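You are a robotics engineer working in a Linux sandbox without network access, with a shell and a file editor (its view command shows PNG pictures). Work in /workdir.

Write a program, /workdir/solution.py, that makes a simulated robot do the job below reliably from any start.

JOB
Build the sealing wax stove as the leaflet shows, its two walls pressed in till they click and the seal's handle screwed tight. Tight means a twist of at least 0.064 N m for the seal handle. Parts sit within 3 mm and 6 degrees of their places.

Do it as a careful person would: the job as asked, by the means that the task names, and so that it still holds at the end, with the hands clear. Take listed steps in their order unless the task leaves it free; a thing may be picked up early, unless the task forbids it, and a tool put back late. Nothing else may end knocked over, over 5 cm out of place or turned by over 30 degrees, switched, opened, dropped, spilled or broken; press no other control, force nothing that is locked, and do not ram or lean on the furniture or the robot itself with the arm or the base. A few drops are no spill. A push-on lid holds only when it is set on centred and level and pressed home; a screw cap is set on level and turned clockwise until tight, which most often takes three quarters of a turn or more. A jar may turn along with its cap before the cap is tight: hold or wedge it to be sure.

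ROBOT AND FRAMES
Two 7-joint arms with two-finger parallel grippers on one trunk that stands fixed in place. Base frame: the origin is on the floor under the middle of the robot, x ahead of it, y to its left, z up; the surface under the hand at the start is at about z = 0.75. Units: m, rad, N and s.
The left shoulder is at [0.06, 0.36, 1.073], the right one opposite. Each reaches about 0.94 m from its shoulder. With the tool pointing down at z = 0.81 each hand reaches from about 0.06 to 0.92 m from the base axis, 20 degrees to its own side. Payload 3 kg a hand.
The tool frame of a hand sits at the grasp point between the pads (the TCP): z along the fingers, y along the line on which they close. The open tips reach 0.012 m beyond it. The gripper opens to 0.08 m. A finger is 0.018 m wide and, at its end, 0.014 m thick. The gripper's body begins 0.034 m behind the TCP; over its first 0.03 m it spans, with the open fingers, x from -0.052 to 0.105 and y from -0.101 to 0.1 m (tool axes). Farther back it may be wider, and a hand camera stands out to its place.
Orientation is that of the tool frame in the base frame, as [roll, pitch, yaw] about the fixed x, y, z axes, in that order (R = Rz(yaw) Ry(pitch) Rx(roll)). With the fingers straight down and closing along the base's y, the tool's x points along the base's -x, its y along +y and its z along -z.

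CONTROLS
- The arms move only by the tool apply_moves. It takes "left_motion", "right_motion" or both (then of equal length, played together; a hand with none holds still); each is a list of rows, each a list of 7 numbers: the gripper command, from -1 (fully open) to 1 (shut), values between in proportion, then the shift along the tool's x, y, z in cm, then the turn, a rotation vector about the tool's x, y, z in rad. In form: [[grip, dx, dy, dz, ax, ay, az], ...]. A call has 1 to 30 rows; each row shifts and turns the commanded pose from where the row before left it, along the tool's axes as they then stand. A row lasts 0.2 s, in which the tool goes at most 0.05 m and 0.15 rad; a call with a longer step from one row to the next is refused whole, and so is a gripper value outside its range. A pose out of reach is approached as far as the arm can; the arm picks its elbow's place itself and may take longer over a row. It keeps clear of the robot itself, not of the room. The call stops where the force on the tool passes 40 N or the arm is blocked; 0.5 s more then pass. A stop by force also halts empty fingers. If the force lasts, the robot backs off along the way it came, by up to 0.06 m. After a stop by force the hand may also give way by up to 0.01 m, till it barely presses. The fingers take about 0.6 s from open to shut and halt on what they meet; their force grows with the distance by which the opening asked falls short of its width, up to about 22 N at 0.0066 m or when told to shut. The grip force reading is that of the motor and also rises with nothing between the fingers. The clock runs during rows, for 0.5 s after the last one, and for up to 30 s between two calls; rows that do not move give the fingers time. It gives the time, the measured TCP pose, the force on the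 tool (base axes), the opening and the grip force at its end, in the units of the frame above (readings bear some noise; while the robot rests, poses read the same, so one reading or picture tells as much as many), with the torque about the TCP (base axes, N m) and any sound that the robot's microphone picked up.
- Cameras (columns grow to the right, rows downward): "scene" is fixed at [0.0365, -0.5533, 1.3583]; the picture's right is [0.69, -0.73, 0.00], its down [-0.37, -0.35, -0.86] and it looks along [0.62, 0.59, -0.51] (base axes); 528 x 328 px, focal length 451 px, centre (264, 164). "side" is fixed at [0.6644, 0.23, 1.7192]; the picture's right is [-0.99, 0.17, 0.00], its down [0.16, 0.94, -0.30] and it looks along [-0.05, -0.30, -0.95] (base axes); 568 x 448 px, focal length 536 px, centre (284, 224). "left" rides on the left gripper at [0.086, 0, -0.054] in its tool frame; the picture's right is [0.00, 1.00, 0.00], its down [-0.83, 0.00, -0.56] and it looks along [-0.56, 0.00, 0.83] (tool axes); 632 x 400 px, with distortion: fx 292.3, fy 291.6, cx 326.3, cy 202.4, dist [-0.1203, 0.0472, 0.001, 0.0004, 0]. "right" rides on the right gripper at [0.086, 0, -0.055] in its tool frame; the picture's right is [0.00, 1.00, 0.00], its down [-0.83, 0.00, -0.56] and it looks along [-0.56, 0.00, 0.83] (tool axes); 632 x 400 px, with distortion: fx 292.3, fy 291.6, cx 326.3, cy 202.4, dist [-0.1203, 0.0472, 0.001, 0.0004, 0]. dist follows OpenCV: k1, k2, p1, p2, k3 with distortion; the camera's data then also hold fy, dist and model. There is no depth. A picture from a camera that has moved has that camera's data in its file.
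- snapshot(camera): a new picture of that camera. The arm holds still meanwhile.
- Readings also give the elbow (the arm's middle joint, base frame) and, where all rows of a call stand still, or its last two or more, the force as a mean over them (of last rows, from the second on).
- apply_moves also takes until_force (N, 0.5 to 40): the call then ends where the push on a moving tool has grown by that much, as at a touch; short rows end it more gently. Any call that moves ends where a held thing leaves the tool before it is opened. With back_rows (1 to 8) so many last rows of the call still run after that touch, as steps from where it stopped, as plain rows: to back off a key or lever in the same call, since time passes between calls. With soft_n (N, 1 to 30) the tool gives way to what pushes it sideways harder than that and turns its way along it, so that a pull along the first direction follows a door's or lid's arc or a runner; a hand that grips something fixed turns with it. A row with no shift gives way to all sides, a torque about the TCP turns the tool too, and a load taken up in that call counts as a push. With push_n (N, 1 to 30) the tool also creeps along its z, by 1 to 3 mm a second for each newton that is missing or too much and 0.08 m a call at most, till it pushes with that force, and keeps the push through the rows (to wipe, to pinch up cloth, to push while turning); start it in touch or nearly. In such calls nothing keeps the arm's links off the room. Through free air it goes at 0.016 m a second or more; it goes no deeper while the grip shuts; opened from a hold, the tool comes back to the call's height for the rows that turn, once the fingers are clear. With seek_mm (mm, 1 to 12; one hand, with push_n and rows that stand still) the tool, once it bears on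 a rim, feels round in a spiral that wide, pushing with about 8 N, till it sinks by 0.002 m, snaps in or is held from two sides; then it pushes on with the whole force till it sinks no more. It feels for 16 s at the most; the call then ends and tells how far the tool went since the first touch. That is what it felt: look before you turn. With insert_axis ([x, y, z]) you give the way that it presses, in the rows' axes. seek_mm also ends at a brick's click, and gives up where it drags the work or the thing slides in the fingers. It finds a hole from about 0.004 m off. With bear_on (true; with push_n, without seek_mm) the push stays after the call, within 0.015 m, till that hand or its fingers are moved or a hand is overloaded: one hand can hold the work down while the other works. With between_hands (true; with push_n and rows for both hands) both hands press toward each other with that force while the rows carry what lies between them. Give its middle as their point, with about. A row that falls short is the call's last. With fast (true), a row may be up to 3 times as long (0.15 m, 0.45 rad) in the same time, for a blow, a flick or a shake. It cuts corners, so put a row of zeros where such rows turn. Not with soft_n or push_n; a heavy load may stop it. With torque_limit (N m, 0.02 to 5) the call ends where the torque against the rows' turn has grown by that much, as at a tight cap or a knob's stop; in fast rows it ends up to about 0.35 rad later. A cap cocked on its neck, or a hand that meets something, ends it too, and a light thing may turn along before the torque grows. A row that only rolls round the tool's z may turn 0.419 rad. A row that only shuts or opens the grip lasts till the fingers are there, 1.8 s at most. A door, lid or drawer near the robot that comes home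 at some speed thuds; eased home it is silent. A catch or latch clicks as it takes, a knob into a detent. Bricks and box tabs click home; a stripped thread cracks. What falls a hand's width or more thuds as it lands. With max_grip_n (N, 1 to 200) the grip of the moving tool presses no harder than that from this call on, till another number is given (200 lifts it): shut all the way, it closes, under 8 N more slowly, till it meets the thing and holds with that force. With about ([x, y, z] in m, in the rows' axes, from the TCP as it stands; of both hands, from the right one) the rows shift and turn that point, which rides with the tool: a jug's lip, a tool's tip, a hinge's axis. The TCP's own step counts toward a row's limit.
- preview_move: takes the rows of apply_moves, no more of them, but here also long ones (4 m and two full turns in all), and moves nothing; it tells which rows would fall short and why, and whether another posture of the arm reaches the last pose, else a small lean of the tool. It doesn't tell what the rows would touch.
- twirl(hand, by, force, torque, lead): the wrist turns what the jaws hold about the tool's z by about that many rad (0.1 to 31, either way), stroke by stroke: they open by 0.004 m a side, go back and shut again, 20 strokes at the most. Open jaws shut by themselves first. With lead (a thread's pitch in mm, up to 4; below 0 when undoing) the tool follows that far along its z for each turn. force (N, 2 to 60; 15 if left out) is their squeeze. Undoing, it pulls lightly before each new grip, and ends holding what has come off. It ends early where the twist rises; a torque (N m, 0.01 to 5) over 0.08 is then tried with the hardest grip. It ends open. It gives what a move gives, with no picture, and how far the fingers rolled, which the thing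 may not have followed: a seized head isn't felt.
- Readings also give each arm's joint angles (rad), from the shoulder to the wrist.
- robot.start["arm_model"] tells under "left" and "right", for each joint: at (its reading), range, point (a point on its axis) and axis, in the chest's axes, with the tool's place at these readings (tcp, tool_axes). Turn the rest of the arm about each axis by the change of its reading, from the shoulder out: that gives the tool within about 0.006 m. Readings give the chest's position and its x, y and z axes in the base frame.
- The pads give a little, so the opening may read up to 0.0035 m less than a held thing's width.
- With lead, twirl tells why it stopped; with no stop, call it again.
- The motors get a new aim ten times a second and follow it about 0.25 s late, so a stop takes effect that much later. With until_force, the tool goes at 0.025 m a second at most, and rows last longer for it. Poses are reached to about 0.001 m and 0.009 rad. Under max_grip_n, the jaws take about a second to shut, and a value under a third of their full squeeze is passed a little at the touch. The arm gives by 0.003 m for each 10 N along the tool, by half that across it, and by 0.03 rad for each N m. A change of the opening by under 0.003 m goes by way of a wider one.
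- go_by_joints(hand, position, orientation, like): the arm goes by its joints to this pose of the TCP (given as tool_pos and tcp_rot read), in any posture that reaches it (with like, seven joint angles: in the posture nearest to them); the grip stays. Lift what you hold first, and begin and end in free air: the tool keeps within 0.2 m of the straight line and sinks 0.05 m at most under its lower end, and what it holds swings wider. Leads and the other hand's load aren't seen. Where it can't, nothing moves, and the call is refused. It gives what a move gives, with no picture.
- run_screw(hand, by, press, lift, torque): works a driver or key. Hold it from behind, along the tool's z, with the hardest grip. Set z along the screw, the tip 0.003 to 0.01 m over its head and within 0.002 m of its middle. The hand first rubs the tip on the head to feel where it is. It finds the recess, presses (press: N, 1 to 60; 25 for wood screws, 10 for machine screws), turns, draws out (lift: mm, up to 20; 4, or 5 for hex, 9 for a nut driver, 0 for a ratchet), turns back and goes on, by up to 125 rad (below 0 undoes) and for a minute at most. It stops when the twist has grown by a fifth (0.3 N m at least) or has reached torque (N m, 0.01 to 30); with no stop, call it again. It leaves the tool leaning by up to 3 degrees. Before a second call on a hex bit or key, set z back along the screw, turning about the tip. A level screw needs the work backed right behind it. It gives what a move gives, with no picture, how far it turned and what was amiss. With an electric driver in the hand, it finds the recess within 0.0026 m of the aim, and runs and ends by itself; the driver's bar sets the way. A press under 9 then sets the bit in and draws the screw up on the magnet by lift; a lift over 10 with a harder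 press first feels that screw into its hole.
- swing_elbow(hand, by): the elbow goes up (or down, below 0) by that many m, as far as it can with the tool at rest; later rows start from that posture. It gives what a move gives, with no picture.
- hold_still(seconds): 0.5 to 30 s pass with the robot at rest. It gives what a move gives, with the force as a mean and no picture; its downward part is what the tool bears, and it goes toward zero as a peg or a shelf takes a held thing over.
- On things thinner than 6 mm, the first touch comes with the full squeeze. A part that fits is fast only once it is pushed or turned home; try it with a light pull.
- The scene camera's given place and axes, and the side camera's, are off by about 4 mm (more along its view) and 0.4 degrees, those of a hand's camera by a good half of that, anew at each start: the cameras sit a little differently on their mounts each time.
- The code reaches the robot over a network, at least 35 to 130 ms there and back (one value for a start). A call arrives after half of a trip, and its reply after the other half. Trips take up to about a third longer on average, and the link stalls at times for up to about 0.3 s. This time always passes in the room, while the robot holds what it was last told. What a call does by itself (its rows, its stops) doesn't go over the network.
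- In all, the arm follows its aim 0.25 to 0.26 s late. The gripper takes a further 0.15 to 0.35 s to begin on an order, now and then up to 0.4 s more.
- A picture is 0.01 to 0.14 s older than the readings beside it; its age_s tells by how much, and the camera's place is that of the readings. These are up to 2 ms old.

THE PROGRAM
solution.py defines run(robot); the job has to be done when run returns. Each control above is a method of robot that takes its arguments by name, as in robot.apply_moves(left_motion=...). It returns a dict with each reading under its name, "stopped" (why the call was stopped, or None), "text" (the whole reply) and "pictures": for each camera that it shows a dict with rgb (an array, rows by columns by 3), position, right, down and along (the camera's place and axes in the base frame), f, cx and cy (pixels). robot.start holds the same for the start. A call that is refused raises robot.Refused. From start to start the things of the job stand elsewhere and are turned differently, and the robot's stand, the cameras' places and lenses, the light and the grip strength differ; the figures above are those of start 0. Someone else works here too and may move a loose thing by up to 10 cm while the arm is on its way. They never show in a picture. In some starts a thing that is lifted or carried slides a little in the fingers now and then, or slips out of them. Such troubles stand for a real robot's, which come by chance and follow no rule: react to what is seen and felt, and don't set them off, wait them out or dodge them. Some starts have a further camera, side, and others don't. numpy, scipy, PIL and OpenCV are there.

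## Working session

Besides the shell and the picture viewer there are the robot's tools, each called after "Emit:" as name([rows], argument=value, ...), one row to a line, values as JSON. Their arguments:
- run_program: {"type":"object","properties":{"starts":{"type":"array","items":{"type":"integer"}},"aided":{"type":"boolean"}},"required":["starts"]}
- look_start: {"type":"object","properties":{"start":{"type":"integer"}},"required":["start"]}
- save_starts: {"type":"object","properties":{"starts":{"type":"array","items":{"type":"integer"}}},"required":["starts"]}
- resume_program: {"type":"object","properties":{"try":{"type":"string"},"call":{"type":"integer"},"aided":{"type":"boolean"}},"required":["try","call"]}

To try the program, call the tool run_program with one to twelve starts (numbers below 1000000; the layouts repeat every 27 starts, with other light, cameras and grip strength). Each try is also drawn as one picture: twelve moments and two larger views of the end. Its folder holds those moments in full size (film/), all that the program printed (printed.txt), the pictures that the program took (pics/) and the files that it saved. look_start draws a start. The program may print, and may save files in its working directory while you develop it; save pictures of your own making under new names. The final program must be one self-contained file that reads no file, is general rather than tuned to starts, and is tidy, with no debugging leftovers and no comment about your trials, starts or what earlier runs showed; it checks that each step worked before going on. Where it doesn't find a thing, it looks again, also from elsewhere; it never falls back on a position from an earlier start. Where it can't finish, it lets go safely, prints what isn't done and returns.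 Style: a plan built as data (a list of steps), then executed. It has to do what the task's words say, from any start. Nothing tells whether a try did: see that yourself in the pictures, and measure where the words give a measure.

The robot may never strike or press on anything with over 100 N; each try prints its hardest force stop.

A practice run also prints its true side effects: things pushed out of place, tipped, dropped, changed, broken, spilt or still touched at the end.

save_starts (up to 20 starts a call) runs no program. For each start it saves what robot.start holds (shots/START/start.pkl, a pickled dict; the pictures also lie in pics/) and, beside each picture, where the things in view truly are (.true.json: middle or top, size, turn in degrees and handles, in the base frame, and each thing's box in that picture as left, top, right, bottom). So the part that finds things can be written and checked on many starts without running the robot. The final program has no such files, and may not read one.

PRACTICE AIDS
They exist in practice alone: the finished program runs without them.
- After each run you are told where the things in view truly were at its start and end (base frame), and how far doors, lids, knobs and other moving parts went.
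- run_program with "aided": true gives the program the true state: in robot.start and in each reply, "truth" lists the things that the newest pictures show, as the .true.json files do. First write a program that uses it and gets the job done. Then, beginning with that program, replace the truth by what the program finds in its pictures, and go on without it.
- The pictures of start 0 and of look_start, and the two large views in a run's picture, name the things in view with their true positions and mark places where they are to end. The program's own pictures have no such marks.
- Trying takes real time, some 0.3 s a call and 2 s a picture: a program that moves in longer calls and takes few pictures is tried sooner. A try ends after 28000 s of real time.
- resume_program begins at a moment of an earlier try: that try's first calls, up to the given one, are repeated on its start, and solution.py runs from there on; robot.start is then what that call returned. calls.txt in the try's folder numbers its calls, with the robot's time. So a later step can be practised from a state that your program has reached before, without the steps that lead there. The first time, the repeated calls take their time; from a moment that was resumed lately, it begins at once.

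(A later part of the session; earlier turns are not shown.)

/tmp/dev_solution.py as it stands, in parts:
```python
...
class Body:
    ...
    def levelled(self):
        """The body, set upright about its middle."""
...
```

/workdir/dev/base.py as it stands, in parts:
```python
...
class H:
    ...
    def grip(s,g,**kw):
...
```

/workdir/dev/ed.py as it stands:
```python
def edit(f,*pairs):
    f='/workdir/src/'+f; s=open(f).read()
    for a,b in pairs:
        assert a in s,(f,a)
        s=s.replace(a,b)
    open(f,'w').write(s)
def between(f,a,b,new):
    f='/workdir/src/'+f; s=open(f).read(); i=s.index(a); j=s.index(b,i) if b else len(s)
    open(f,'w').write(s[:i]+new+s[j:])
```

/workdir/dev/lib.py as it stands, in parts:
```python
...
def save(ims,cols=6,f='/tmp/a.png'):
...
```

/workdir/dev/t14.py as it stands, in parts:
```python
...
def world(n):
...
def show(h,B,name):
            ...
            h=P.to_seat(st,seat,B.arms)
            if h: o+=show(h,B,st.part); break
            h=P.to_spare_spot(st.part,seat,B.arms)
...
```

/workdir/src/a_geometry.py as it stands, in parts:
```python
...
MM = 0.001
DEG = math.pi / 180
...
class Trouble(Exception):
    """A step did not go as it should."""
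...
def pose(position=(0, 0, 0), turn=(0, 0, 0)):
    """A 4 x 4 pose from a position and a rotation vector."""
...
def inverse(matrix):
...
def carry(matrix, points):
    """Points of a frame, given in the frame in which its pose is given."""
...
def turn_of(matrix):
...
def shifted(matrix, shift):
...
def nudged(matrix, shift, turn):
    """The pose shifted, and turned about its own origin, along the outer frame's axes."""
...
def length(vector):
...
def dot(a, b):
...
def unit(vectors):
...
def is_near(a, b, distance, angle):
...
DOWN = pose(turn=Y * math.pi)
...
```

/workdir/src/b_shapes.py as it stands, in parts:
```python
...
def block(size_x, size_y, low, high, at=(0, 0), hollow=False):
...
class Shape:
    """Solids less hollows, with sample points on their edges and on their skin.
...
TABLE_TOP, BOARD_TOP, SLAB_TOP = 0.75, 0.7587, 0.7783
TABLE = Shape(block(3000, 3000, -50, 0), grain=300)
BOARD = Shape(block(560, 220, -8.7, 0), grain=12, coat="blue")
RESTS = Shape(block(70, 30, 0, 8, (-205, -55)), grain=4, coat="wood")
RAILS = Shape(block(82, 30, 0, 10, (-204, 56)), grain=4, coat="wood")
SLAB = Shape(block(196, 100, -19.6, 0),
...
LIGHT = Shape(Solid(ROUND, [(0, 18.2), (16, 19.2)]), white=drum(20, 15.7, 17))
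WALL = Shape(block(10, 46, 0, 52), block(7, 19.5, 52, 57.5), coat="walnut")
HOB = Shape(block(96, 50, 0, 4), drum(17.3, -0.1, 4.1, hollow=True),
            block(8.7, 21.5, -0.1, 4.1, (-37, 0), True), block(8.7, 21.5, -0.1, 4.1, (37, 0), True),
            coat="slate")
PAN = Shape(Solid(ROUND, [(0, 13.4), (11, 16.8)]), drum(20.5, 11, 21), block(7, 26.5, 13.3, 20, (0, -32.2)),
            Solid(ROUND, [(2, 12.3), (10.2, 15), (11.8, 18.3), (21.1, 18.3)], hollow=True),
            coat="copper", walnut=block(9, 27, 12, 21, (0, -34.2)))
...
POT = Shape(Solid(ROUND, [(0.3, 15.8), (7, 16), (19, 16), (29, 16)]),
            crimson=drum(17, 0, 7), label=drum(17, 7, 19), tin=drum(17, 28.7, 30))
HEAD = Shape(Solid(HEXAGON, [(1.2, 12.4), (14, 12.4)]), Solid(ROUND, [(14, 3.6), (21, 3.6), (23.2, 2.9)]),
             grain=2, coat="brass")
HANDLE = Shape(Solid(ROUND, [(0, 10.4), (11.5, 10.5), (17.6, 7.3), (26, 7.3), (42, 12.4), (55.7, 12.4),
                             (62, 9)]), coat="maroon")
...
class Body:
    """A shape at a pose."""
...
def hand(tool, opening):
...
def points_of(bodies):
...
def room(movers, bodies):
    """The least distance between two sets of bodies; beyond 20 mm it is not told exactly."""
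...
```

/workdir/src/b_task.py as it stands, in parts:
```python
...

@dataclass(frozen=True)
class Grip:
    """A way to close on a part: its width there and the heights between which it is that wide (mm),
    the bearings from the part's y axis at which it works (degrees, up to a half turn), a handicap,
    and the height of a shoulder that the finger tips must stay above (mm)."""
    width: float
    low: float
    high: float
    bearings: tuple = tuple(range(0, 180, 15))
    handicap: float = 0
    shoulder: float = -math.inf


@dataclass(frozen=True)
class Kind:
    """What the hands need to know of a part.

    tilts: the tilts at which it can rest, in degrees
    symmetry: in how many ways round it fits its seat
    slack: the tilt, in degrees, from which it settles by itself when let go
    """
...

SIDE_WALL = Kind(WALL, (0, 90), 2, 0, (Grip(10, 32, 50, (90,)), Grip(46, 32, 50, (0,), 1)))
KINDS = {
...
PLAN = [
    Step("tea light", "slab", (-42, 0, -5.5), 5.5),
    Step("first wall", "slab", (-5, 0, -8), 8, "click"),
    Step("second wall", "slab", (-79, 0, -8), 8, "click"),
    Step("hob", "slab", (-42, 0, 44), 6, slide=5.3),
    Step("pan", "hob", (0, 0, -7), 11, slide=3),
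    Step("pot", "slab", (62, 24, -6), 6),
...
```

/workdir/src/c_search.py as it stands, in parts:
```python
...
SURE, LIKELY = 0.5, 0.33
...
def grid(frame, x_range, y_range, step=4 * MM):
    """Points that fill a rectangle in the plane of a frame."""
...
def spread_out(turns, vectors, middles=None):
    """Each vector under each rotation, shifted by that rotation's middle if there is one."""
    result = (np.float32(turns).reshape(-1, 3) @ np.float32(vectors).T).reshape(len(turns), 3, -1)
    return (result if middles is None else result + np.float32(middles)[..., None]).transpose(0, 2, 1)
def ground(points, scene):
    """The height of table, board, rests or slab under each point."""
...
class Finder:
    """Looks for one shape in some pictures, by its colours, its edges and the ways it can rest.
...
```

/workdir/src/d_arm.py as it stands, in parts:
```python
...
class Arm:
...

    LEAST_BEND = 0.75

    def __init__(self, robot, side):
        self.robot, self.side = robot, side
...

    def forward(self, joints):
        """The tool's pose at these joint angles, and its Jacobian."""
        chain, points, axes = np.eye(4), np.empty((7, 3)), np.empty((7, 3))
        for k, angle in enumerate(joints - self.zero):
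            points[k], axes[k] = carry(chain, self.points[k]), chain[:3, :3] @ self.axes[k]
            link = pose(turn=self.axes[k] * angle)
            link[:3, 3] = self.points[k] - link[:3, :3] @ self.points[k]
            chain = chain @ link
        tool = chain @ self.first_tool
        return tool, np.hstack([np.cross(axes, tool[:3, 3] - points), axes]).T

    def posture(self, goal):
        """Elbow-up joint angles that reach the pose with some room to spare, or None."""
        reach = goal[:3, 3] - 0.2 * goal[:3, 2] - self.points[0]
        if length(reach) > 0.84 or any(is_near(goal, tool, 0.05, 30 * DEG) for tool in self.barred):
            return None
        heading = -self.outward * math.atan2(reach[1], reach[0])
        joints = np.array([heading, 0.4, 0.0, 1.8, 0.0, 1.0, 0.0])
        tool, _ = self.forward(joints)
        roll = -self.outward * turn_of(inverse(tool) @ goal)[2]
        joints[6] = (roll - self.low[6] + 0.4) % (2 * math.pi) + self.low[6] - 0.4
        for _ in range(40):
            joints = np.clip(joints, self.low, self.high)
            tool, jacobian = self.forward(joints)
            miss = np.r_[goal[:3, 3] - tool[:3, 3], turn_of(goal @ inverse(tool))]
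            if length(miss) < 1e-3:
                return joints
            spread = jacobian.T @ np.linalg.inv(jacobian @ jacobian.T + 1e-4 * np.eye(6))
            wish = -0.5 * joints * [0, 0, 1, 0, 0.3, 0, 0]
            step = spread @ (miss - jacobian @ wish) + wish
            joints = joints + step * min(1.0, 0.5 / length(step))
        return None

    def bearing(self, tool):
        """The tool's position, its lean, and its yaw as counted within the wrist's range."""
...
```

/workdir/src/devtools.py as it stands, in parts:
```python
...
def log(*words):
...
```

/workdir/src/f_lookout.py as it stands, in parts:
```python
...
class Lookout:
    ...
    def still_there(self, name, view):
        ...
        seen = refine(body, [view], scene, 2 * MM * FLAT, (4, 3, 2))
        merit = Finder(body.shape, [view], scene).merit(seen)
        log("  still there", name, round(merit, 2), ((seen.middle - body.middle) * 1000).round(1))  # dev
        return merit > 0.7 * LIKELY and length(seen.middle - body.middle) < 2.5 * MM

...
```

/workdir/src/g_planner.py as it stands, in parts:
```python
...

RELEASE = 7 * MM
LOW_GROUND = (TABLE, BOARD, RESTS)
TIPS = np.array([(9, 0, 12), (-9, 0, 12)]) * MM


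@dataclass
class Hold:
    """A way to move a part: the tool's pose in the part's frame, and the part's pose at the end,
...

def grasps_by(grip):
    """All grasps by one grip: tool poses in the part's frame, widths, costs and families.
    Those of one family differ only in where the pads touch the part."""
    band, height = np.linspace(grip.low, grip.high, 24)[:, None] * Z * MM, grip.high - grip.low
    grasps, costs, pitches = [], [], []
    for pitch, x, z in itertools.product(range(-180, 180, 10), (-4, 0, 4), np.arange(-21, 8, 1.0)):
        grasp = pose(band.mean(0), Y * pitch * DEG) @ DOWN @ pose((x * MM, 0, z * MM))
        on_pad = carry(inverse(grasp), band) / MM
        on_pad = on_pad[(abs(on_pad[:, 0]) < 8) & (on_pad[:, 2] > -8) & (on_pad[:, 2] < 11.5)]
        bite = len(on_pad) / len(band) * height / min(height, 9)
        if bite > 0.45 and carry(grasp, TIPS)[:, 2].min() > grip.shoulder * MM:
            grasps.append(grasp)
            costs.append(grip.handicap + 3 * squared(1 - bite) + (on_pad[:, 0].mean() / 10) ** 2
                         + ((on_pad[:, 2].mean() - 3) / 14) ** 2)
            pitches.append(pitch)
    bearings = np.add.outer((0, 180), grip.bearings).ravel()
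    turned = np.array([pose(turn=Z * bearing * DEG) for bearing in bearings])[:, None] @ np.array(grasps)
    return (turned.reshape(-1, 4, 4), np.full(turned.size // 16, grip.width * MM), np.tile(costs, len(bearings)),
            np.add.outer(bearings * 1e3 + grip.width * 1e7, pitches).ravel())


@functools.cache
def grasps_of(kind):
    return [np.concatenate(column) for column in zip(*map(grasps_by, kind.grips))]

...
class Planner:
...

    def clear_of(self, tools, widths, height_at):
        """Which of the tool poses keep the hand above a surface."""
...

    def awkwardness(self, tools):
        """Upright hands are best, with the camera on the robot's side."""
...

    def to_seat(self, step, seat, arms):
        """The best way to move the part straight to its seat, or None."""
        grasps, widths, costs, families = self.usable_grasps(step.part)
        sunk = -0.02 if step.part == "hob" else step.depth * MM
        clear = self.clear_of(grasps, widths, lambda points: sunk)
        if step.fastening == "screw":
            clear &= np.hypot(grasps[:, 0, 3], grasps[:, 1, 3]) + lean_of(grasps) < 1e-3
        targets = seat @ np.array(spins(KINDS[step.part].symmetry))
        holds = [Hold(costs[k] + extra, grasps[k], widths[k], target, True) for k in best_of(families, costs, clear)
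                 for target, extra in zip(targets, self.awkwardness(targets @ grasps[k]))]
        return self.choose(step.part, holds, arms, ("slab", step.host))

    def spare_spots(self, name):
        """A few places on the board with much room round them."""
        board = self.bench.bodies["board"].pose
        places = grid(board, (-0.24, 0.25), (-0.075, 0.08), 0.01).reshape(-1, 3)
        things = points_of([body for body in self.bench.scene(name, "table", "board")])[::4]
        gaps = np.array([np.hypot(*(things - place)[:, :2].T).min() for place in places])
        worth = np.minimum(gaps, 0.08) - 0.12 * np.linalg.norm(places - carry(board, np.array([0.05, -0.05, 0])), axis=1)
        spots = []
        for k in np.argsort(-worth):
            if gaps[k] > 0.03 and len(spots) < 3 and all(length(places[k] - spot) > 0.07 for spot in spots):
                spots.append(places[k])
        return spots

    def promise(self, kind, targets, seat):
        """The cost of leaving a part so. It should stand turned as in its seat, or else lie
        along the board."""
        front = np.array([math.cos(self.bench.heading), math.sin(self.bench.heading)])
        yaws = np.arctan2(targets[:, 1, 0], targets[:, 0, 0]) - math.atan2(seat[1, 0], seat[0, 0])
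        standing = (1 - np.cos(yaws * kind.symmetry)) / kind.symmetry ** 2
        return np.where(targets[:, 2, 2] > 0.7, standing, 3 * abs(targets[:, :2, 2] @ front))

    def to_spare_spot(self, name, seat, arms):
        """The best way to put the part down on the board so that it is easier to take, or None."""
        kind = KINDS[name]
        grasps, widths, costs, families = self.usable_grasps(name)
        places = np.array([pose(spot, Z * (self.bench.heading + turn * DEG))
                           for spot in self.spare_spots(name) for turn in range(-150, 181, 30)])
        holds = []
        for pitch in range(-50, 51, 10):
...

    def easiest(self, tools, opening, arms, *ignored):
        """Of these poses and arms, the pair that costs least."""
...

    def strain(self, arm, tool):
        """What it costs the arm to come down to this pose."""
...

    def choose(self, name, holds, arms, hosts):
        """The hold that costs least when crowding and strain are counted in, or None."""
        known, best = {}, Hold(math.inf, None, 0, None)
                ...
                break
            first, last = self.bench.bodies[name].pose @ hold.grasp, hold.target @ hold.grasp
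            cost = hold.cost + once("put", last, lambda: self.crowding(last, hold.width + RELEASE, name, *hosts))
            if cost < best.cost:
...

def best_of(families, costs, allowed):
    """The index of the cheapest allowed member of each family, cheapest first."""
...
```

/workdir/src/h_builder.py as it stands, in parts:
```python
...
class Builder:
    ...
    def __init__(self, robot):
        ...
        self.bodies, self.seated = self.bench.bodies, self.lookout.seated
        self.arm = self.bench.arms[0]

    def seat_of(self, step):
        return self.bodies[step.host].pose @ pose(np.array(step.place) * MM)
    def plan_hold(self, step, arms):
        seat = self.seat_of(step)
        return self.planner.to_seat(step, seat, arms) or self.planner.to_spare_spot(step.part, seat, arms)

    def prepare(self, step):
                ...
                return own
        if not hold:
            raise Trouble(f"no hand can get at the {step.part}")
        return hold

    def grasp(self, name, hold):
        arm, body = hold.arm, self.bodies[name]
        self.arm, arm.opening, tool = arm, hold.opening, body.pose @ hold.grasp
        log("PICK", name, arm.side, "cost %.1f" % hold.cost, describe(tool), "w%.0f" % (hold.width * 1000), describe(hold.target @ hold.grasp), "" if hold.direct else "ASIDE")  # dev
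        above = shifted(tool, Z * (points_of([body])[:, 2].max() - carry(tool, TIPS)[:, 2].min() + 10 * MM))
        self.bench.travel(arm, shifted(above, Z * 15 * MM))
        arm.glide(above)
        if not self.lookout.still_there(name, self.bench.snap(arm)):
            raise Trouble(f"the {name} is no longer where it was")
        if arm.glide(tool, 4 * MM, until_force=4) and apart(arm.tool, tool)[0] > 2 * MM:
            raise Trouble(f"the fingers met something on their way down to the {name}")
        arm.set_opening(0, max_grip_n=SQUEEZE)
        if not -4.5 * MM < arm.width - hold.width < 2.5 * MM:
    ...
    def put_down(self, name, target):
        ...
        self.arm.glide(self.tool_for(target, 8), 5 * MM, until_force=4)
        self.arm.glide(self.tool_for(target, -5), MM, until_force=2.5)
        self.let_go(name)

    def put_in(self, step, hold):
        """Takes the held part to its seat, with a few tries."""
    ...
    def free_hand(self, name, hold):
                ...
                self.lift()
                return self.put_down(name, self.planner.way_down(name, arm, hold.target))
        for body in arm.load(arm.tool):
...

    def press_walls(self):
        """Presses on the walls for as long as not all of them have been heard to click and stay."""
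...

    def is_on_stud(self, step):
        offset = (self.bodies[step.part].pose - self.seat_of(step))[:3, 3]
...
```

```bash
cd /workdir; cat > /tmp/e3.py <<'E'
from ed import *
edit('b_shapes.py',('RAILS = Shape(block(82, 30, 0, 10, (-204, 56)), grain=4, coat="wood")',
 'RAILS = Shape(*[block(5.5, 30, 0, 10, (x, 56)) for x in (-242.3, -225.7, -182.3, -165.7)], grain=3, coat="wood")'))
between('b_task.py','@dataclass(frozen=True)\nclass Grip','@dataclass(frozen=True)\nclass Kind','''@dataclass(frozen=True)
class Grip:
    """A way to close on a part.

    width, low, high: the part's width there, and the heights between which it is that wide (mm)
    bearings: the angles from the part's y axis at which it works (degrees, up to a half turn)
    handicap: what it costs more than the best way
    shoulder: a height that the finger tips must stay above (mm)
    play: how far beside the part's axis the pads still find a flat face (mm)
    """
    width: float
    low: float
    high: float
    bearings: tuple = tuple(range(0, 180, 15))
    handicap: float = 0
    shoulder: float = -math.inf
    play: float = 0


''')
between('b_task.py','SIDE_WALL =','@dataclass(frozen=True)\nclass Step','''SIDE_WALL = Kind(WALL, (0, 90), 2, 0, (Grip(10, 32, 50, (90,)), Grip(46, 32, 50, (0,), 1, play=3)))
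KINDS = {
    "tea light": Kind(LIGHT, (0, 90), 24, 35, (Grip(38.2, 4, 16),)),
    "first wall": SIDE_WALL,
    "second wall": SIDE_WALL,
    "hob": Kind(HOB, (0,), 2, 10, (Grip(50, 0, 4, (0,), play=15),)),
    "pan": Kind(PAN, (0, 180, 90), 1, 25, (Grip(41, 11, 21, tuple(range(45, 136, 15))),)),
    "pot": Kind(POT, (0, 90, 180), 24, 25, (Grip(32, 1, 29),)),
    "seal head": Kind(HEAD, (0, 135, 90), 6, 40, (Grip(24.8, 1.2, 14, (0, 60, 120), play=4),
                                                  Grip(7.2, 15, 22, tuple(range(0, 180, 30)), 1, 15.3),
                                                  Grip(28.6, 1.2, 14, (30, 90, 150), 2))),
    "seal handle": Kind(HANDLE, (0, 87, 180), 24, 0, (Grip(24.8, 41, 51),)),
}


''')
edit('b_task.py',('11, slide=3)','11, slide=5.5)'))

between('d_arm.py','    def forward(','    def bearing(','''    def forward(self, joints):
        """The tool's pose at these joint angles, and a point and the direction of each joint's axis."""
        chain, points, axes = np.eye(4), np.empty((7, 3)), np.empty((7, 3))
        for k, angle in enumerate(joints - self.zero):
            points[k], axes[k] = carry(chain, self.points[k]), chain[:3, :3] @ self.axes[k]
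            link = pose(turn=self.axes[k] * angle)
            link[:3, 3] = self.points[k] - link[:3, :3] @ self.points[k]
            chain = chain @ link
        return chain @ self.first_tool, points, axes

    def posture(self, goal):
        """Elbow-up joint angles that reach the pose with some room to spare, or None."""
        reach = goal[:3, 3] - 0.2 * goal[:3, 2] - self.points[0]
        if length(reach) > 0.84 or any(is_near(goal, tool, 0.05, 30 * DEG) for tool in self.barred):
            return None
        heading = -self.outward * math.atan2(reach[1], reach[0])
        joints = np.array([heading, 0.4, 0.0, 1.8, 0.0, 1.0, 0.0])
        roll = -self.outward * turn_of(inverse(self.forward(joints)[0]) @ goal)[2]
        joints[6] = (roll - self.low[6] + 0.4) % (2 * math.pi) + self.low[6] - 0.4
        for _ in range(40):
            joints = np.clip(joints, self.low, self.high)
            tool, points, axes = self.forward(joints)
            miss = np.r_[goal[:3, 3] - tool[:3, 3], turn_of(goal @ inverse(tool))]
            if length(miss) < 1e-3:
                return joints if points[5, 2] > self.LOWEST_WRIST else None
            jacobian = np.hstack([np.cross(axes, tool[:3, 3] - points), axes]).T
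            spread = jacobian.T @ np.linalg.inv(jacobian @ jacobian.T + 1e-4 * np.eye(6))
            wish = -0.5 * joints * [0, 0, 1, 0, 0.3, 0, 0]
            step = spread @ (miss - jacobian @ wish) + wish
            joints = joints + step * min(1.0, 0.5 / length(step))
        return None

''')
edit('d_arm.py',('    LEAST_BEND = 0.75\n','    LEAST_BEND = 0.75\n    LOWEST_WRIST = TABLE_TOP + 0.13\n'))

edit('c_search.py',('''.reshape(len(turns), 3, -1)''','''.reshape(len(turns), 3, len(vectors))'''))
edit('f_lookout.py',('''        merit = Finder(body.shape, [view], scene).merit(seen)
        log("  still there", name, round(merit, 2), ((seen.middle - body.middle) * 1000).round(1))  # dev
        return merit > 0.7 * LIKELY and length''','''        log("  still there", name, round(support(seen, [view], scene), 2), ((seen.middle - body.middle) * 1000).round(1))  # dev
        return support(seen, [view], scene) > 0.3 and length'''))

between('g_planner.py','RELEASE = 7','@dataclass','''RELEASE = 7 * MM
MOST_LEAN = 68 * DEG
LOW_GROUND = (TABLE, BOARD, RESTS)
TIPS = np.array([(9, 0, 12), (-9, 0, 12)]) * MM


''')
between('g_planner.py','def grasps_by(','@functools.cache','''def grasps_by(grip):
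    """All grasps by one grip: tool poses in the part's frame, widths, costs and families.
    Those of one family differ only in where the pads touch the part."""
    axis, height = np.linspace(grip.low, grip.high, 24)[:, None] * Z * MM, grip.high - grip.low
    grasps, costs, pitches = [], [], []
    for pitch, aside in itertools.product(range(-180, 180, 10), {-grip.play, 0, grip.play}):
        band = axis + X * aside * MM
        for x, z in itertools.product((-4, 0, 4), range(-21, 8)):
            grasp = pose(band.mean(0), Y * pitch * DEG) @ DOWN @ pose((x * MM, 0, z * MM))
            on_pad = carry(inverse(grasp), band) / MM
            on_pad = on_pad[(abs(on_pad[:, 0]) < 8) & (on_pad[:, 2] > -8) & (on_pad[:, 2] < 11.5)]
            bite = len(on_pad) / len(band) * height / min(height, 9)
            if bite > 0.4 and carry(grasp, TIPS)[:, 2].min() > grip.shoulder * MM:
                grasps.append(grasp)
                costs.append(grip.handicap + 2.5 * bool(aside) + 3 * squared(1 - bite)
                             + (on_pad[:, 0].mean() / 10) ** 2 + ((on_pad[:, 2].mean() - 3) / 14) ** 2)
                pitches.append(pitch + np.sign(aside))
    bearings = np.add.outer((0, 180), grip.bearings).ravel()
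    turned = np.array([pose(turn=Z * bearing * DEG) for bearing in bearings])[:, None] @ np.array(grasps)
    return (turned.reshape(-1, 4, 4), np.full(turned.size // 16, grip.width * MM), np.tile(costs, len(bearings)),
            np.add.outer(bearings * 1e3 + grip.width * 1e7, pitches).ravel())


''')
between('g_planner.py','    def clear_of(','    def awkwardness(','''    def ground(self, points):
        return ground(points, self.bench.scene())

    def grazing(self, tools, widths, height_at):
        """What it costs for each of the tool poses to come as near to a surface as it does."""
        costs = np.where(lean_of(tools) < MOST_LEAN, 0, math.inf)
        for width in np.unique(widths):
            chosen = (costs == 0) & (widths == width)
            corners, margins = hand_corners(width + 10 * MM)
            points = spread_out(tools[chosen, :3, :3], corners, tools[chosen, :3, 3])
            lack = (margins - points[..., 2] + height_at(points)).max(1)
            costs[chosen] = np.where(lack < 1.4 * MM, squared(lack / (0.5 * MM)), math.inf)
        return costs

    def usable_grasps(self, name):
        """The part's grasps that stay above the ground where it lies."""
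        grasps, widths, costs, families = grasps_of(KINDS[name])
        tools = self.bench.bodies[name].pose @ grasps
        costs = costs + self.grazing(tools, widths, self.ground) + self.awkwardness(tools) + (tools[:, 2, 1] / 0.25) ** 2
        return [column[costs < math.inf] for column in (grasps, widths, costs, families)]

''')
between('g_planner.py','    def to_seat(','    def easiest(','''    def to_seat(self, step, seat, arms):
        """The best way to move the part straight to its seat, or None."""
        grasps, widths, costs, families = self.usable_grasps(step.part)
        rim, board = -0.02 if step.part == "hob" else (step.depth - step.slide) * MM, BOARD_TOP - seat[2, 3]
        costs += self.grazing(grasps, widths, lambda points: np.where(dot(points, points) < 0.06 ** 2, rim, board))
        if step.fastening == "screw":
            costs[np.hypot(grasps[:, 0, 3], grasps[:, 1, 3]) + lean_of(grasps) > 1e-3] = math.inf
        targets = seat @ np.array(spins(KINDS[step.part].symmetry))
        holds = [Hold(costs[k] + extra, grasps[k], widths[k], target, True) for k in best_of(families, costs)
                 for target, extra in zip(targets, self.awkwardness(targets @ grasps[k]))]
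        return self.choose(step.part, holds, arms, ("slab", step.host))

    def roominess(self, places, *ignored):
        """How far each place is from the nearest thing, as seen from above."""
        things = points_of(self.bench.scene("table", "board", *ignored))[::4]
        return np.array([np.hypot(*(things - place)[:, :2].T).min() for place in places])

    def spare_spots(self):
        """A few places on the board with much room round them."""
        board = self.bench.bodies["board"].pose
        places = grid(board, (-0.24, 0.25), (-0.075, 0.08), 0.01).reshape(-1, 3)
        gaps, middle = self.roominess(places), carry(board, np.array([0.05, -0.05, 0]))
        spots = []
        for k in np.argsort(0.12 * np.linalg.norm(places - middle, axis=1) - np.minimum(gaps, 0.08)):
            if gaps[k] > 0.03 and len(spots) < 4 and all(length(places[k] - spot) > 0.07 for spot in spots):
                spots.append(places[k])
        return spots

    def to_spare_spot(self, name, seat, arms):
        """The best way to put the part down on the board so that it is easier to take, or None.
        It should stand turned as in its seat, or else lie with room for a leaning hand at its top end."""
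        kind = KINDS[name]
        grasps, widths, costs, families = self.usable_grasps(name)
        places = np.array([[pose(spot, Z * self.bench.heading) @ spin for spin in spins(12)] for spot in self.spare_spots()])
        places = places.reshape(-1, 12, 4, 4)
        leaning = places @ pose(Z * 15 * MM, Y * 40 * DEG) @ DOWN
        outlooks = np.array([min(30, *(self.effort(arm, tool, 0.04, name) for arm in self.bench.arms))
                             for tool in leaning.reshape(-1, 4, 4)]).reshape(-1, 12)
        places, holds = places.reshape(-1, 4, 4), []
        for pitch in range(-60, 61, 10):
            tool = pose(turn=Y * pitch * DEG) @ DOWN
            parts = tool @ inverse(grasps)
            heights = -spread_out(parts[:, :3, :3], kind.shape.points[::3], parts[:, :3, 3])[..., 2].min(1)
            tools = tool + heights[:, None, None] * (pose(Z) - pose())
            tilts = np.degrees(np.arccos(np.clip(parts[:, 2, 2], -1, 1)))
            grazing = self.grazing(tools, widths, lambda points: 0)
            for rest in kind.tilts:
                total = costs + grazing + ((tilts - rest) / 15) ** 2 + rest / 5
                total[abs(tilts - rest) > (4 if rest else kind.slack + 4) + 10 * (0 < rest < 180)] = math.inf
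                for k in best_of(families, total)[:30]:
                    targets = places @ tools[k] @ inverse(grasps[k])
                    if rest:
                        extras = np.roll(outlooks, 6 * (parts[k, 0, 2] < 0), 1).ravel()
                    else:
                        yaws = np.arctan2(targets[:, 1, 0], targets[:, 0, 0]) - math.atan2(seat[1, 0], seat[0, 0])
                        extras = (1 - np.cos(yaws * kind.symmetry)) / kind.symmetry ** 2
                    extras = total[k] + extras + self.awkwardness(places @ tools[k]) + 0.01 * np.arange(len(places))
                    holds += [Hold(cost, grasps[k], widths[k], target) for cost, target in zip(extras, targets)]
        return self.choose(name, holds, arms, ())

    def to_shove(self, name):
        """The arm, and the poses between which its shut fingers push the part to where it has more room."""
        part, board, options = self.bench.bodies[name], self.bench.bodies["board"].pose, []
        points = points_of([part])
        for way, height in itertools.product(spins(16), (3 * MM, 13 * MM)):
            ahead, goal = way[:3, 0], part.middle + 0.045 * way[:3, 0]
            first = part.middle + ahead * (((points - part.middle) @ ahead).min() - 14 * MM)
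            first[2] = self.ground(first + np.linspace(-0.02, 0.07, 10)[:, None] * ahead).max() + height + 12 * MM
            if first[2] - 9 * MM > points[:, 2].max() or carry(inverse(board), goal)[1] < -0.09:
                continue
            for spin in spins(2):
                tools = [pose(first + ahead * distance) @ way @ spin @ DOWN for distance in (0, 0.025, 0.05)]
                cost = squared((0.07 - self.roominess([goal], name)[0]) / 0.015) + 100 * height
                options += [(cost + sum(self.effort(arm, tool, 0, name) for tool in tools) / 3, arm, tools[0], tools[2])
                            for arm in self.bench.arms]
        return cheapest(options)

    def effort(self, arm, tool, opening, *ignored):
        """What it costs to have this hand at this pose."""
        cost = self.awkwardness(tool) + self.crowding(tool, opening, *ignored)
        return cost + self.strain(arm, tool) if cost < math.inf else cost

''')
between('g_planner.py','    def easiest(','    def strain(','''    def way_down(self, arm, target):
        """Where on the board the held part can be put, tilted as it would be at the target."""
        level = pose(-target[:3, 3]) @ target
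        level = shifted(level, -Z * points_of([Body(arm.held.shape, level)])[:, 2].min())
        targets = [pose(spot) @ spin @ level for spot in self.spare_spots() for spin in spins(8)]
        return cheapest((self.effort(arm, target @ inverse(arm.held.pose), arm.width + RELEASE), target)
                        for target in targets)[0]

    def to_press(self, name):
        """The arm, and the pose in which its shut fingers touch the top of a wall."""
        top = self.bench.bodies[name].pose @ pose(Z * 58 * MM)
        tools = [top @ spin @ pose(turn=X * lean * DEG) @ DOWN @ pose(-Z * 12 * MM)
                 for spin in spins(4) for lean in (0, 15, -15)]
        return cheapest((self.effort(arm, tool, 0, name, "hob"), arm, tool) for tool in tools for arm in self.bench.arms)

    def crowding(self, tool, opening, *hosts):
        """What it costs to have the hand here, among the things. The fingers may come close to the hosts."""
        bodies = hand(tool, opening)
        gap = room(bodies, [body for body in self.bench.scene(*hosts) if body.shape not in LOW_GROUND])
        if "slab" in hosts:
            gap = min(gap, room(bodies[:1], [self.bench.bodies["slab"]]))
        return squared((11 * MM - gap) / (5 * MM)) if gap > 2 * MM else math.inf

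''')
between('g_planner.py','def best_of(',None,'''def best_of(families, costs):
    """The index of the cheapest possible member of each family, cheapest first."""
    order = np.argsort(costs)[:np.count_nonzero(costs < math.inf)]
    return order[np.sort(np.unique(families[order], return_index=True)[1])]


def cheapest(options):
    """Of tuples that begin with a cost, the rest of the one that costs least."""
    best = min(options, key=lambda option: option[0], default=(math.inf,))
    if best[0] == math.inf:
        raise Trouble("there is no room for the hand")
    return best[1:]
''')

edit('h_builder.py',
('''        if not hold:
            raise Trouble(f"no hand can get at the {step.part}")
        return hold
''','''        if not hold:
            self.shove(step.part)
            raise Trouble(f"no hand could take the {step.part} where it lay")
        return hold

    def shove(self, name):
        """Pushes a part that lies awkwardly to where there is more room."""
        self.arm, first, last = self.planner.to_shove(name)
        log("SHOVE", name, self.arm.side, describe(first), describe(last))  # dev
        self.arm.opening = 0
        self.bench.travel(self.arm, shifted(first, Z * 0.04))
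        if not self.arm.glide(first, 4 * MM, until_force=4):
            self.arm.glide(last, 4 * MM, until_force=6)
            self.bodies[name] = Body(KINDS[name].shape, shifted(self.bodies[name].pose, (self.arm.tool - first)[:3, 3]))
            self.arm.glide(shifted(self.arm.tool, 0.1 * (first - last)[:3, 3]))
'''),
('self.planner.way_down(name, arm, hold.target)','self.planner.way_down(arm, hold.target)'))
between('h_builder.py','    def press_walls(','    def is_on_stud(','''    def loose_walls(self):
        """The fitted walls, unless all of them have been heard to click and none to come loose again."""
        walls = [step.part for step in PLAN if step.fastening == "click" and step.part in self.seated]
        return walls if self.robot.sounds.count("snap") - self.robot.sounds.count("pop") < len(walls) else []

    def press_walls(self):
        """Presses on each wall in turn, harder from round to round, till all have clicked."""
        for force, name in itertools.product((2.5, 2.5, 4, 4, 6, 9), self.loose_walls()[::-1]):
            if self.loose_walls():
                self.arm, tool = self.planner.to_press(name)
                log("PRESS", name, self.arm.side, describe(tool))  # dev
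                self.arm.opening = 0
                self.bench.travel(self.arm, shifted(tool, Z * 0.02))
                self.arm.glide(shifted(tool, Z * 5 * MM), 5 * MM)
                self.arm.glide(shifted(self.arm.tool, -Z * 14 * MM), MM, until_force=force)
                self.lift()
        if self.loose_walls():
            raise Trouble("a wall does not stay clicked in")

''')
E
PYTHONPATH=dev python /tmp/e3.py; cd dev;  python t14.py 0 1 3 8 10 11 > /tmp/p1.txt & python t14.py 14 18 20 23 24 > /tmp/p2.txt; wait; cat /tmp/p1.txt /tmp/p2.txt | cut -c1-420
```

```text
 0 |ligh r c0.5 0>0 y5>-4 w38 |wall l c0.4 0>0 y-0>-79 w10 |wall l c2.6 10>10 y-90>11 w46 |hob r c1.4 0>0 y90>11 w50 |pan l c10.2 50>50 y54>56 w41 |pot r c0.0 0>0 y2>-4 w32 |head l c4.8 19>10 y4>-19 w7 |hand r c0.0 0>0 y6>-4 w25 16s
 1 |ligh l c1.7 4>20 y-7>2 w38 |wall l c0.6 10>10 y0>2 w10 |wall l c0.6 10>10 y-0>2 w10 |hob r c2.5 0>0 y90>92 w50 |pan ASIDE l c1.4 10>10 y13>-90 w41 T0; ASIDE r c1.2 10>10 y75>30 w41 T0; ASIDE l c1.0 10>10 y0>-0 w41 T0; ASIDE l c1.0 10>10 y-0>-0 w41 T0;  |pot l c2.7 20>20 y-72>47 w32 |head r c3.6 20>20 y17>32 w25 |hand l c1.0 0>0 y1>2 w25 29s
 3 |ligh r c0.8 0>0 y44>4 w38 |wall l c0.4 0>0 y-0>4 w10 |wall l c0.7 10>10 y-0>4 w10 |hob l c1.4 10>10 y-90>-86 w50 |pan r c7.7 24>30 y-48>-131 w41 |pot l c1.6 3>20 y-6>-11 w32 |head r c3.7 20>20 y-11>34 w25 |hand r c0.3 0>0 y11>4 w25 7s
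 8 |ligh r c1.0 10>10 y5>-7 w38 |wall l c0.5 0>0 y-0>-82 w10 |wall l c0.6 0>0 y0>-82 w10 |hob r c1.1 0>0 y90>8 w50 |pan ASIDE r c1.1 10>10 y64>60 w41 T0; r c10.7 50>50 y120>143 w41 |pot l c10.6 31>60 y-0>-262 w32 |head ASIDE l c25.5 15>20 y-0>-90 w29 T100; ASIDE r c8.4 50>20 y90>-30 w29 T20; r c2.3 0>0 y-30>-22 w7 |hand r c0.9 0>0 y15>-7 w25 12s
10 |ligh r c1.5 19>0 y4>-6 w38 |wall l c0.2 0>0 y-0>-6 w10 |wall l c0.0 0>0 y-0>-6 w10 |hob r c1.5 10>10 y90>84 w50 |pan l c10.9 40>40 y63>-141 w41 |pot r c5.6 50>40 y-90>54 w32 |head l c3.0 0>0 y78>54 w7 |hand r c0.8 0>0 y-4>-6 w25 5s
11 |ligh l c0.4 0>0 y-5>1 w38 |wall l c0.0 0>0 y-0>1 w10 |wall l c0.0 0>0 y0>1 w10 |hob l c1.2 0>0 y90>-89 w50 |pan l c12.8 50>50 y-161>46 w41 |pot r c3.8 12>10 y-104>-14 w32 |head l c4.5 10>20 y20>31 w7 |hand ASIDE r c0.0 0>0 y-4>0 w25 T0; l c0.0 0>0 y0>1 w25 12s
14 |ligh l c0.4 0>0 y-23>-0 w38 |wall l c0.0 0>0 y0>0 w10 |wall l c0.0 0>0 y-0>-0 w10 |hob l c1.6 0>0 y-90>-90 w50 |pan l c7.0 23>10 y-47>-135 w41 |pot r c0.4 0>0 y-2>75 w32 |head l c3.0 0>0 y-49>-60 w7 |hand r c0.1 0>0 y-1>0 w25 15s
18 |ligh r c0.2 0>0 y-6>-0 w38 |wall l c0.5 0>0 y-0>-0 w10 |wall l c0.0 0>0 y-0>-0 w10 |hob l c0.7 0>0 y-90>-90 w50 |pan r c8.0 36>0 y203>45 w41 |pot ASIDE r c5.2 30>50 y90>-60 w32 T10; r c0.5 0>0 y15>75 w32 |head r c2.3 0>0 y-28>-60 w7 |hand r c0.0 0>0 y5>-0 w25 6s
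20 |ligh l c1.7 3>20 y4>45 w38 |wall l c0.1 0>0 y0>0 w10 |wall l c0.0 0>0 y-0>-0 w10 |hob l c0.8 0>0 y-90>-90 w50 |pan l c6.5 29>0 y-146>45 w41 |pot r c0.8 10>10 y5>-45 w32 |head r c2.5 0>0 y55>-60 w7 |hand r c0.0 0>0 y-6>-0 w25 6s
23 |ligh l c0.4 0>0 y5>-0 w38 |wall l c0.0 0>0 y-0>0 w10 |wall l c0.0 0>0 y0>-0 w10 |hob l c1.3 0>0 y-90>-90 w50 |pan r c8.2 23>0 y31>-45 w41 |pot l c0.3 0>0 y5>75 w32 |head l c2.3 0>0 y14>-60 w7 |hand ASIDE r c5.4 27>60 y90>-30 w25 T0; r c0.0 0>0 y-0>-0 w25 7s
24 |ligh l c0.3 0>0 y0>-0 w38 |wall l c0.3 0>0 y-0>-90 w10 |wall l c0.3 0>0 y-0>-90 w10 |hob l c0.4 0>0 y-90>-0 w50 |pan r c11.7 50>50 y144>135 w41 |pot ASIDE r c0.1 0>0 y-4>60 w32 T0; l c0.1 0>0 y45>-15 w32 |head l c4.9 10>10 y-11>30 w7 |hand l c0.2 0>0 y7>-0 w25 16s
```

```bash
cd /workdir; cat > /tmp/e4.py <<'E'
from ed import *
edit('g_planner.py',
('''arms, ("slab", step.host))''','''arms, ("slab", step.host), step.slide * MM)'''),
('''    def choose(self, name, holds, arms, hosts):
        """The hold that costs least when crowding and strain are counted in, or None."""''',
'''    def choose(self, name, holds, arms, hosts=(), drop=0.0):
        """The hold that costs least when crowding and strain are counted in, or None.
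        The part is let go by the drop above its target."""'''),
('hold.grasp, hold.target @ hold.grasp\n','hold.grasp, shifted(hold.target, Z * drop) @ hold.grasp\n'),
('self.choose(name, holds, arms, ())','self.choose(name, holds, arms)'))
edit('h_builder.py',
('''        seat = self.seat_of(step)
        return self.planner.to_seat(step, seat, arms) or self.planner.to_spare_spot(step.part, seat, arms)
''','''        """The part goes straight to its seat unless that is impossible or, the first time, very awkward."""
        seat = self.seat_of(step)
        hold = self.planner.to_seat(step, seat, arms)
        if hold and (hold.cost < 8 or step.part in self.set_aside):
            return hold
        return self.planner.to_spare_spot(step.part, seat, arms) or hold
'''),
('''        self.arm = self.bench.arms[0]
''','''        self.arm = self.bench.arms[0]
        self.set_aside = set()
'''),
('''        self.arm.glide(self.tool_for(target, -5), MM, until_force=2.5)
        self.let_go(name)
''','''        self.arm.glide(self.tool_for(target, -5), MM, until_force=2.5)
        self.let_go(name)
        self.set_aside.add(name)
'''))
E
PYTHONPATH=dev python /tmp/e4.py; cd dev; sed -i 's/^            if h: o+=show/            if h and (h.cost<8 or k): o+=show/' t14.py;  python t14.py 0 1 3 8 10 11 12 > /tmp/p1.txt & python t14.py 14 18 20 23 24 2 21 > /tmp/p2.txt; wait; cat /tmp/p1.txt /tmp/p2.txt | sed 's/|ligh.*|hob/|hob/' | cut -c1-420
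```

```text
 0 |hob r c1.4 0>0 y90>11 w50 |pan r c1.0 0>0 y-36>-34 w41 |pot r c0.0 0>0 y2>-4 w32 |head l c4.8 19>10 y4>-19 w7 |hand r c0.0 0>0 y6>-4 w25 13s
 1 |hob r c2.5 0>0 y90>92 w50 |pan l c3.3 10>10 y13>-133 w41 |pot l c2.7 20>20 y-72>47 w32 |head r c3.6 20>20 y17>32 w25 |hand l c1.0 0>0 y1>2 w25 12s
 3 |hob l c1.4 10>10 y-90>-86 w50 |pan r c5.7 20>20 y-50>-131 w41 |pot l c1.6 3>20 y-6>-11 w32 |head r c3.7 20>20 y-11>34 w25 |hand r c0.3 0>0 y11>4 w25 7s
 8 |hob r c1.1 0>0 y90>8 w50 |pan r c4.5 10>10 y-56>-37 w41 |pot ASIDE l c10.0 34>50 y-4>60 w32 T10; r c0.3 0>0 y-45>-7 w32 |head ASIDE l c25.5 15>20 y-0>-90 w29 T100; ASIDE r c8.4 50>20 y90>-30 w29 T20; r c2.3 0>0 y-30>-22 w7 |hand r c0.9 0>0 y15>-7 w25 16s
10 |hob r c1.5 10>10 y90>84 w50 |pan r c3.1 10>10 y-27>129 w41 |pot r c5.6 50>40 y-90>54 w32 |head l c3.0 0>0 y78>54 w7 |hand r c0.8 0>0 y-4>-6 w25 5s
11 |hob l c1.2 0>0 y90>-89 w50 |pan l c3.5 0>0 y19>-134 w41 |pot r c3.8 12>10 y-104>-14 w32 |head l c4.5 10>20 y20>31 w7 |hand ASIDE r c0.0 0>0 y-4>0 w25 T0; l c0.0 0>0 y0>1 w25 12s
12 |hob l c1.9 10>10 y-90>8 w50 |pan r c2.0 10>10 y25>53 w41 |pot l c0.7 0>0 y6>-7 w32 |head l c4.6 10>10 y-98>-52 w25 |hand r c0.1 0>0 y5>-7 w25 5s
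14 |hob l c1.6 0>0 y-90>-90 w50 |pan l c5.9 21>20 y-45>-135 w41 |pot r c0.4 0>0 y-2>75 w32 |head l c3.0 0>0 y-49>-60 w7 |hand r c0.1 0>0 y-1>0 w25 13s
18 |hob l c0.7 0>0 y-90>-90 w50 |pan l c6.3 15>40 y18>-135 w41 |pot ASIDE r c5.2 30>50 y90>-60 w32 T10; r c0.5 0>0 y15>75 w32 |head r c2.3 0>0 y-28>-60 w7 |hand r c0.0 0>0 y5>-0 w25 6s
20 |hob l c0.8 0>0 y-90>-90 w50 |pan r c5.7 29>0 y139>-30 w41 |pot r c0.8 10>10 y5>-45 w32 |head r c2.5 0>0 y55>-60 w7 |hand r c0.0 0>0 y-6>-0 w25 5s
23 |hob l c1.3 0>0 y-90>-90 w50 |pan r c6.0 23>0 y121>45 w41 |pot l c0.3 0>0 y5>75 w32 |head l c2.3 0>0 y14>-60 w7 |hand ASIDE r c5.4 27>60 y90>-30 w25 T0; r c0.0 0>0 y-0>-0 w25 7s
24 |hob l c0.4 0>0 y-90>-0 w50 |pan r c1.1 0>0 y-36>-45 w41 |pot ASIDE r c0.1 0>0 y-4>60 w32 T0; l c0.1 0>0 y45>-15 w32 |head l c4.9 10>10 y-11>30 w7 |hand l c0.2 0>0 y7>-0 w25 13s
 2 |hob r c0.9 0>0 y90>83 w50 |pan r c3.3 10>10 y59>-52 w41 |pot r c1.4 10>10 y27>-37 w32 |head r c3.5 10>10 y23>53 w7 |hand r c1.2 0>0 y-10>-7 w25 8s
21 |hob r c2.5 0>0 y90>90 w50 |pan r c3.7 20>20 y62>-45 w41 |pot r c1.7 6>30 y8>-15 w32 |head l c2.9 0>0 y15>60 w7 |hand l c1.0 0>0 y3>-0 w25 7s
```

```bash
cd /workdir/dev; cat > t24.py <<'E'
from t14 import *
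rng=np.random.default_rng(int(sys.argv[1]))
def settle(B,name,P):
    b=Body(KINDS[name].shape,P); k=KINDS[name]
    if b.tilt<(k.slack+6)*DEG: b=b.levelled()
    elif b.tilt<115*DEG: b=Body(b.shape,nudged(b.centred,0,unit(np.cross(Z,b.pose[:3,2]))*(math.pi/2-b.tilt))@pose(-b.shape.middle))
    p=points_of([b]); return Body(b.shape,shifted(b.pose,Z*(ground(p,B.scene())-p[:,2]).max()))
for name in sys.argv[3:]:
  name=name.replace('_',' ')
  for trial in range(int(sys.argv[2])):
    n=int(rng.integers(27)); B,K=world(n); P=Planner(B); t0=time.time()
    for st in PLAN:
        seat=B.bodies[st.host].pose@pose(np.array(st.place)*MM)
        if st.part==name: break
        B.bodies[st.part]=Body(KINDS[st.part].shape,seat)
    sh=KINDS[name].shape; origin=B.bodies.pop(name).middle
    for _ in range(500):
        tilt=0 if name=='hob' else 90
        T=pose(origin+rng.normal(size=3)*(0.04,0.04,0),Z*rng.uniform(0,6.3))@pose(turn=Y*tilt*DEG)@pose(turn=Z*(30*DEG if 'head' in name else 0)*0)@pose(-sh.middle)
        b=settle(B,name,T); g=ground(points_of([b]),B.scene())
        if np.ptp(g)==0 and room([b],[x for x in B.scene() if x.shape not in LOW_GROUND])>0.001 and carry(inverse(B.bodies['board'].pose),b.middle)[1]>-0.13: break
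    B.bodies[name]=b; o=f'{name} {n:2d} '; aside=False
    for k in range(6):
        h=P.to_seat(st,seat,B.arms)
        if not(h and (h.cost<8 or aside)): h=P.to_spare_spot(name,seat,B.arms) or h
        if h and h.direct: o+=show(h,B,name); break
        if h: o+='ASIDE '+show(h,B,name)+f' T{Body(sh,h.target).tilt/DEG:.0f}; '; B.bodies[name]=settle(B,name,h.target); aside=True; continue
        try: arm,a,c=P.to_shove(name)
        except Trouble: o+='FAIL'; break
        o+='SHOVE; '; B.bodies[name]=settle(B,name,shifted(B.bodies[name].pose,(c-a)[:3,3]*0.9))
    else: o+='LOOP'
    print(o,'%.0fs'%(time.time()-t0),flush=True)
E
python t24.py 1 7 first_wall second_wall hob > /tmp/p1.txt 2>&1 & python t24.py 2 5 seal_head pot seal_handle tea_light > /tmp/p2.txt 2>&1; wait; cat /tmp/p1.txt /tmp/p2.txt | cut -c1-260
```

```text
first wall 12 SHOVE; ASIDE r c25.6 20>10 y3>30 w46 T100; l c13.6 30>60 y-150>-172 w46 28s
first wall 13 SHOVE; FAIL 12s
first wall 18 SHOVE; FAIL 41s
first wall 20 FAIL 4s
first wall  5 ASIDE r c25.3 10>20 y97>60 w46 T100; r c10.2 50>40 y60>90 w46 6s
first wall 21 SHOVE; FAIL 60s
first wall 24 SHOVE; FAIL 67s
second wall  7 ASIDE l c23.3 0>0 y70>-60 w46 T90; l c10.6 30>60 y-60>90 w46 2s
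second wall 14 SHOVE; ASIDE l c25.9 10>10 y62>30 w46 T90; l c8.5 30>60 y30>90 w46 38s
second wall 22 SHOVE; ASIDE r c9.9 30>60 y-27>-90 w46 T0; l c1.6 10>10 y-0>12 w10 38s
second wall  3 ASIDE l c26.5 30>20 y38>30 w46 T100; l c11.2 50>40 y-150>-86 w46 2s
second wall 14 SHOVE; ASIDE l c11.3 30>60 y-155>-90 w46 T0; l c0.0 0>0 y-0>-0 w10 34s
second wall 15 SHOVE; ASIDE l c26.4 10>0 y-86>30 w46 T100; l c12.7 40>50 y30>-90 w46 12s
second wall  1 ASIDE l c24.3 0>0 y104>-60 w46 T90; l c9.5 30>60 y-60>-88 w46 3s
hob 12 r c3.3 0>0 y30>8 w50 2s
hob 26 r c8.0 0>0 y95>90 w50 0s
hob 19 FAIL 1s
hob  2 FAIL 2s
hob  9 FAIL 5s
hob 18 FAIL 1s
hob  9 FAIL 5s
seal head 22 ASIDE r c7.3 20>50 y37>-90 w25 T20; r c2.3 0>0 y-0>-48 w7 5s
seal head  7 ASIDE r c7.8 50>20 y115>90 w25 T20; r c2.3 0>0 y-0>-60 w7 3s
seal head 24 FAIL 52s
seal head 24 FAIL 65s
seal head 12 ASIDE l c6.5 30>40 y9>60 w25 T20; l c3.1 10>10 y-60>-52 w25 6s
pot 23 r c7.4 50>40 y-106>90 w32 2s
pot 15 ASIDE r c7.8 40>30 y71>30 w32 T20; l c0.7 0>0 y-0>-45 w32 5s
pot 12 l c7.3 30>60 y-4>98 w32 1s
pot 16 r c5.9 50>40 y106>75 w32 1s
pot 16 ASIDE r c7.4 42>30 y17>-0 w32 T20; r c0.7 10>10 y0>-45 w32 8s
seal handle 22 ASIDE r c21.9 15>0 y-47>60 w25 T90; ASIDE r c20.0 0>0 y60>30 w25 T90; ASIDE r c16.2 30>60 y210>-60 w25 T0; r c0.0 0>0 y-0>-3 w25 14s
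seal handle  4 ASIDE l c8.3 30>60 y22>-120 w25 T0; l c0.5 0>0 y-0>0 w25 5s
seal handle  3 ASIDE r c20.1 0>0 y-7>30 w25 T90; ASIDE r c20.5 0>0 y30>90 w25 T90; ASIDE r c5.4 50>40 y90>60 w25 T0; l c0.0 0>0 y0>4 w25 11s
seal handle 19 ASIDE r c7.0 30>60 y-10>-30 w25 T0; r c0.0 0>0 y-0>-0 w25 4s
seal handle 22 ASIDE r c20.1 0>0 y87>60 w25 T90; ASIDE r c20.0 0>0 y60>30 w25 T90; ASIDE r c16.2 30>60 y210>-60 w25 T0; r c0.0 0>0 y-0>-3 w25 10s
tea light 15 ASIDE l c13.2 25>50 y-191>30 w38 T20; l c0.8 0>0 y-0>-0 w38 12s
tea light 22 SHOVE; ASIDE r c7.1 30>30 y-16>-30 w38 T30; l c0.3 0>0 y15>-3 w38 44s
tea light 19 ASIDE l c6.9 33>50 y-74>60 w38 T10; l c0.5 0>0 y-0>-0 w38 6s
tea light  5 ASIDE l c22.6 0>0 y-71>-60 w38 T90; ASIDE r c5.9 40>30 y-60>30 w38 T20; l c0.5 0>0 y-0>-0 w38 16s
tea light 13 ASIDE l c26.7 15>0 y-55>60 w38 T90; ASIDE r c5.8 30>50 y60>30 w38 T10; r c1.0 10>10 y0>-0 w38 16s
```

```bash
cd /workdir; cat > /tmp/e5.py <<'E'
from ed import *
between('g_planner.py','''            cost = hold.cost + once("put"''','''        return best if best.arm else None''','''            extra, opening = once("pick", first, lambda: self.picking(name, hold))
            for arm in arms:
                total = hold.cost + extra
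                for label, tool, work in (
                        (arm.side, first, lambda: self.strain(arm, first)),
                        ("put", last, lambda: self.crowding(last, hold.width + RELEASE, name, *hosts)),
                        (arm.side, last, lambda: self.strain(arm, last))):
                    if total < best.cost:
                        total += once(label, tool, work)
                if total < best.cost:
                    best = Hold(total, hold.grasp, hold.width, hold.target, hold.direct, arm, opening)
''')
E
PYTHONPATH=dev python /tmp/e5.py; cd dev; python - <<'E'
s=open('t24.py').read()
s=s.replace("except Trouble: o+='FAIL'; break","except Trouble: o+='FAIL'; ims.append(label(top(B,name),o[:30]+' g%d'%len(P.usable_grasps(name)[0]))); break")
s=s.replace("for name in sys.argv[3:]:","""def top(B,name):
    im=np.full((400,400,3),40,np.uint8); c=B.bodies[name].middle
    for n,b in B.bodies.items():
        if n=='table': continue
        for p in points_of([b]): cv2.circle(im,(int(200-(p[1]-c[1])*1000),int(200-(p[0]-c[0])*1000)),1,(255,80,80) if n==name else (60,60,160) if n=='board' else (200,200,200),-1)
    return im
ims=[]
for name in sys.argv[3:]:""")
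s+="if ims: save(ims,4,'/tmp/f%s.png'%sys.argv[1])\n"
open('t24.py','w').write(s)
E
python t24.py 1 7 first_wall hob > /tmp/p1.txt 2>&1 & python t24.py 2 5 seal_head > /tmp/p2.txt 2>&1; wait; cat /tmp/p1.txt /tmp/p2.txt | cut -c1-160; python -c "
import cv2,numpy as np
a=cv2.imread('/tmp/f1.png');b=cv2.imread('/tmp/f2.png');b=np.pad(b,((0,0),(0,a.shape[1]-b.shape[1]),(0,0)));cv2.imwrite('/tmp/a.png',np.vstack([a,b]))"
```

```text
first wall 12 SHOVE; ASIDE r c25.6 20>10 y3>30 w46 T100; l c13.6 30>60 y-150>-172 w46 16s
first wall 13 SHOVE; FAIL 10s
first wall 18 SHOVE; FAIL 11s
first wall 20 FAIL 4s
first wall  5 ASIDE r c25.3 10>20 y97>60 w46 T100; r c10.2 50>40 y60>90 w46 4s
first wall 21 SHOVE; FAIL 11s
first wall 24 SHOVE; FAIL 10s
hob  7 FAIL 3s
hob  0 FAIL 2s
hob 19 FAIL 2s
hob  4 FAIL 2s
hob 20 FAIL 2s
hob  4 r c3.3 0>0 y-11>90 w50 0s
hob 16 r c7.6 0>0 y-24>90 w50 0s
seal head 22 ASIDE r c7.3 20>50 y37>-90 w25 T20; r c2.3 0>0 y-0>-48 w7 9s
seal head  7 ASIDE r c7.8 50>20 y115>90 w25 T20; r c2.3 0>0 y-0>-60 w7 6s
seal head 24 FAIL 12s
seal head 24 FAIL 13s
seal head 12 ASIDE l c6.5 30>40 y9>60 w25 T20; l c3.1 10>10 y-60>-52 w25 6s
```

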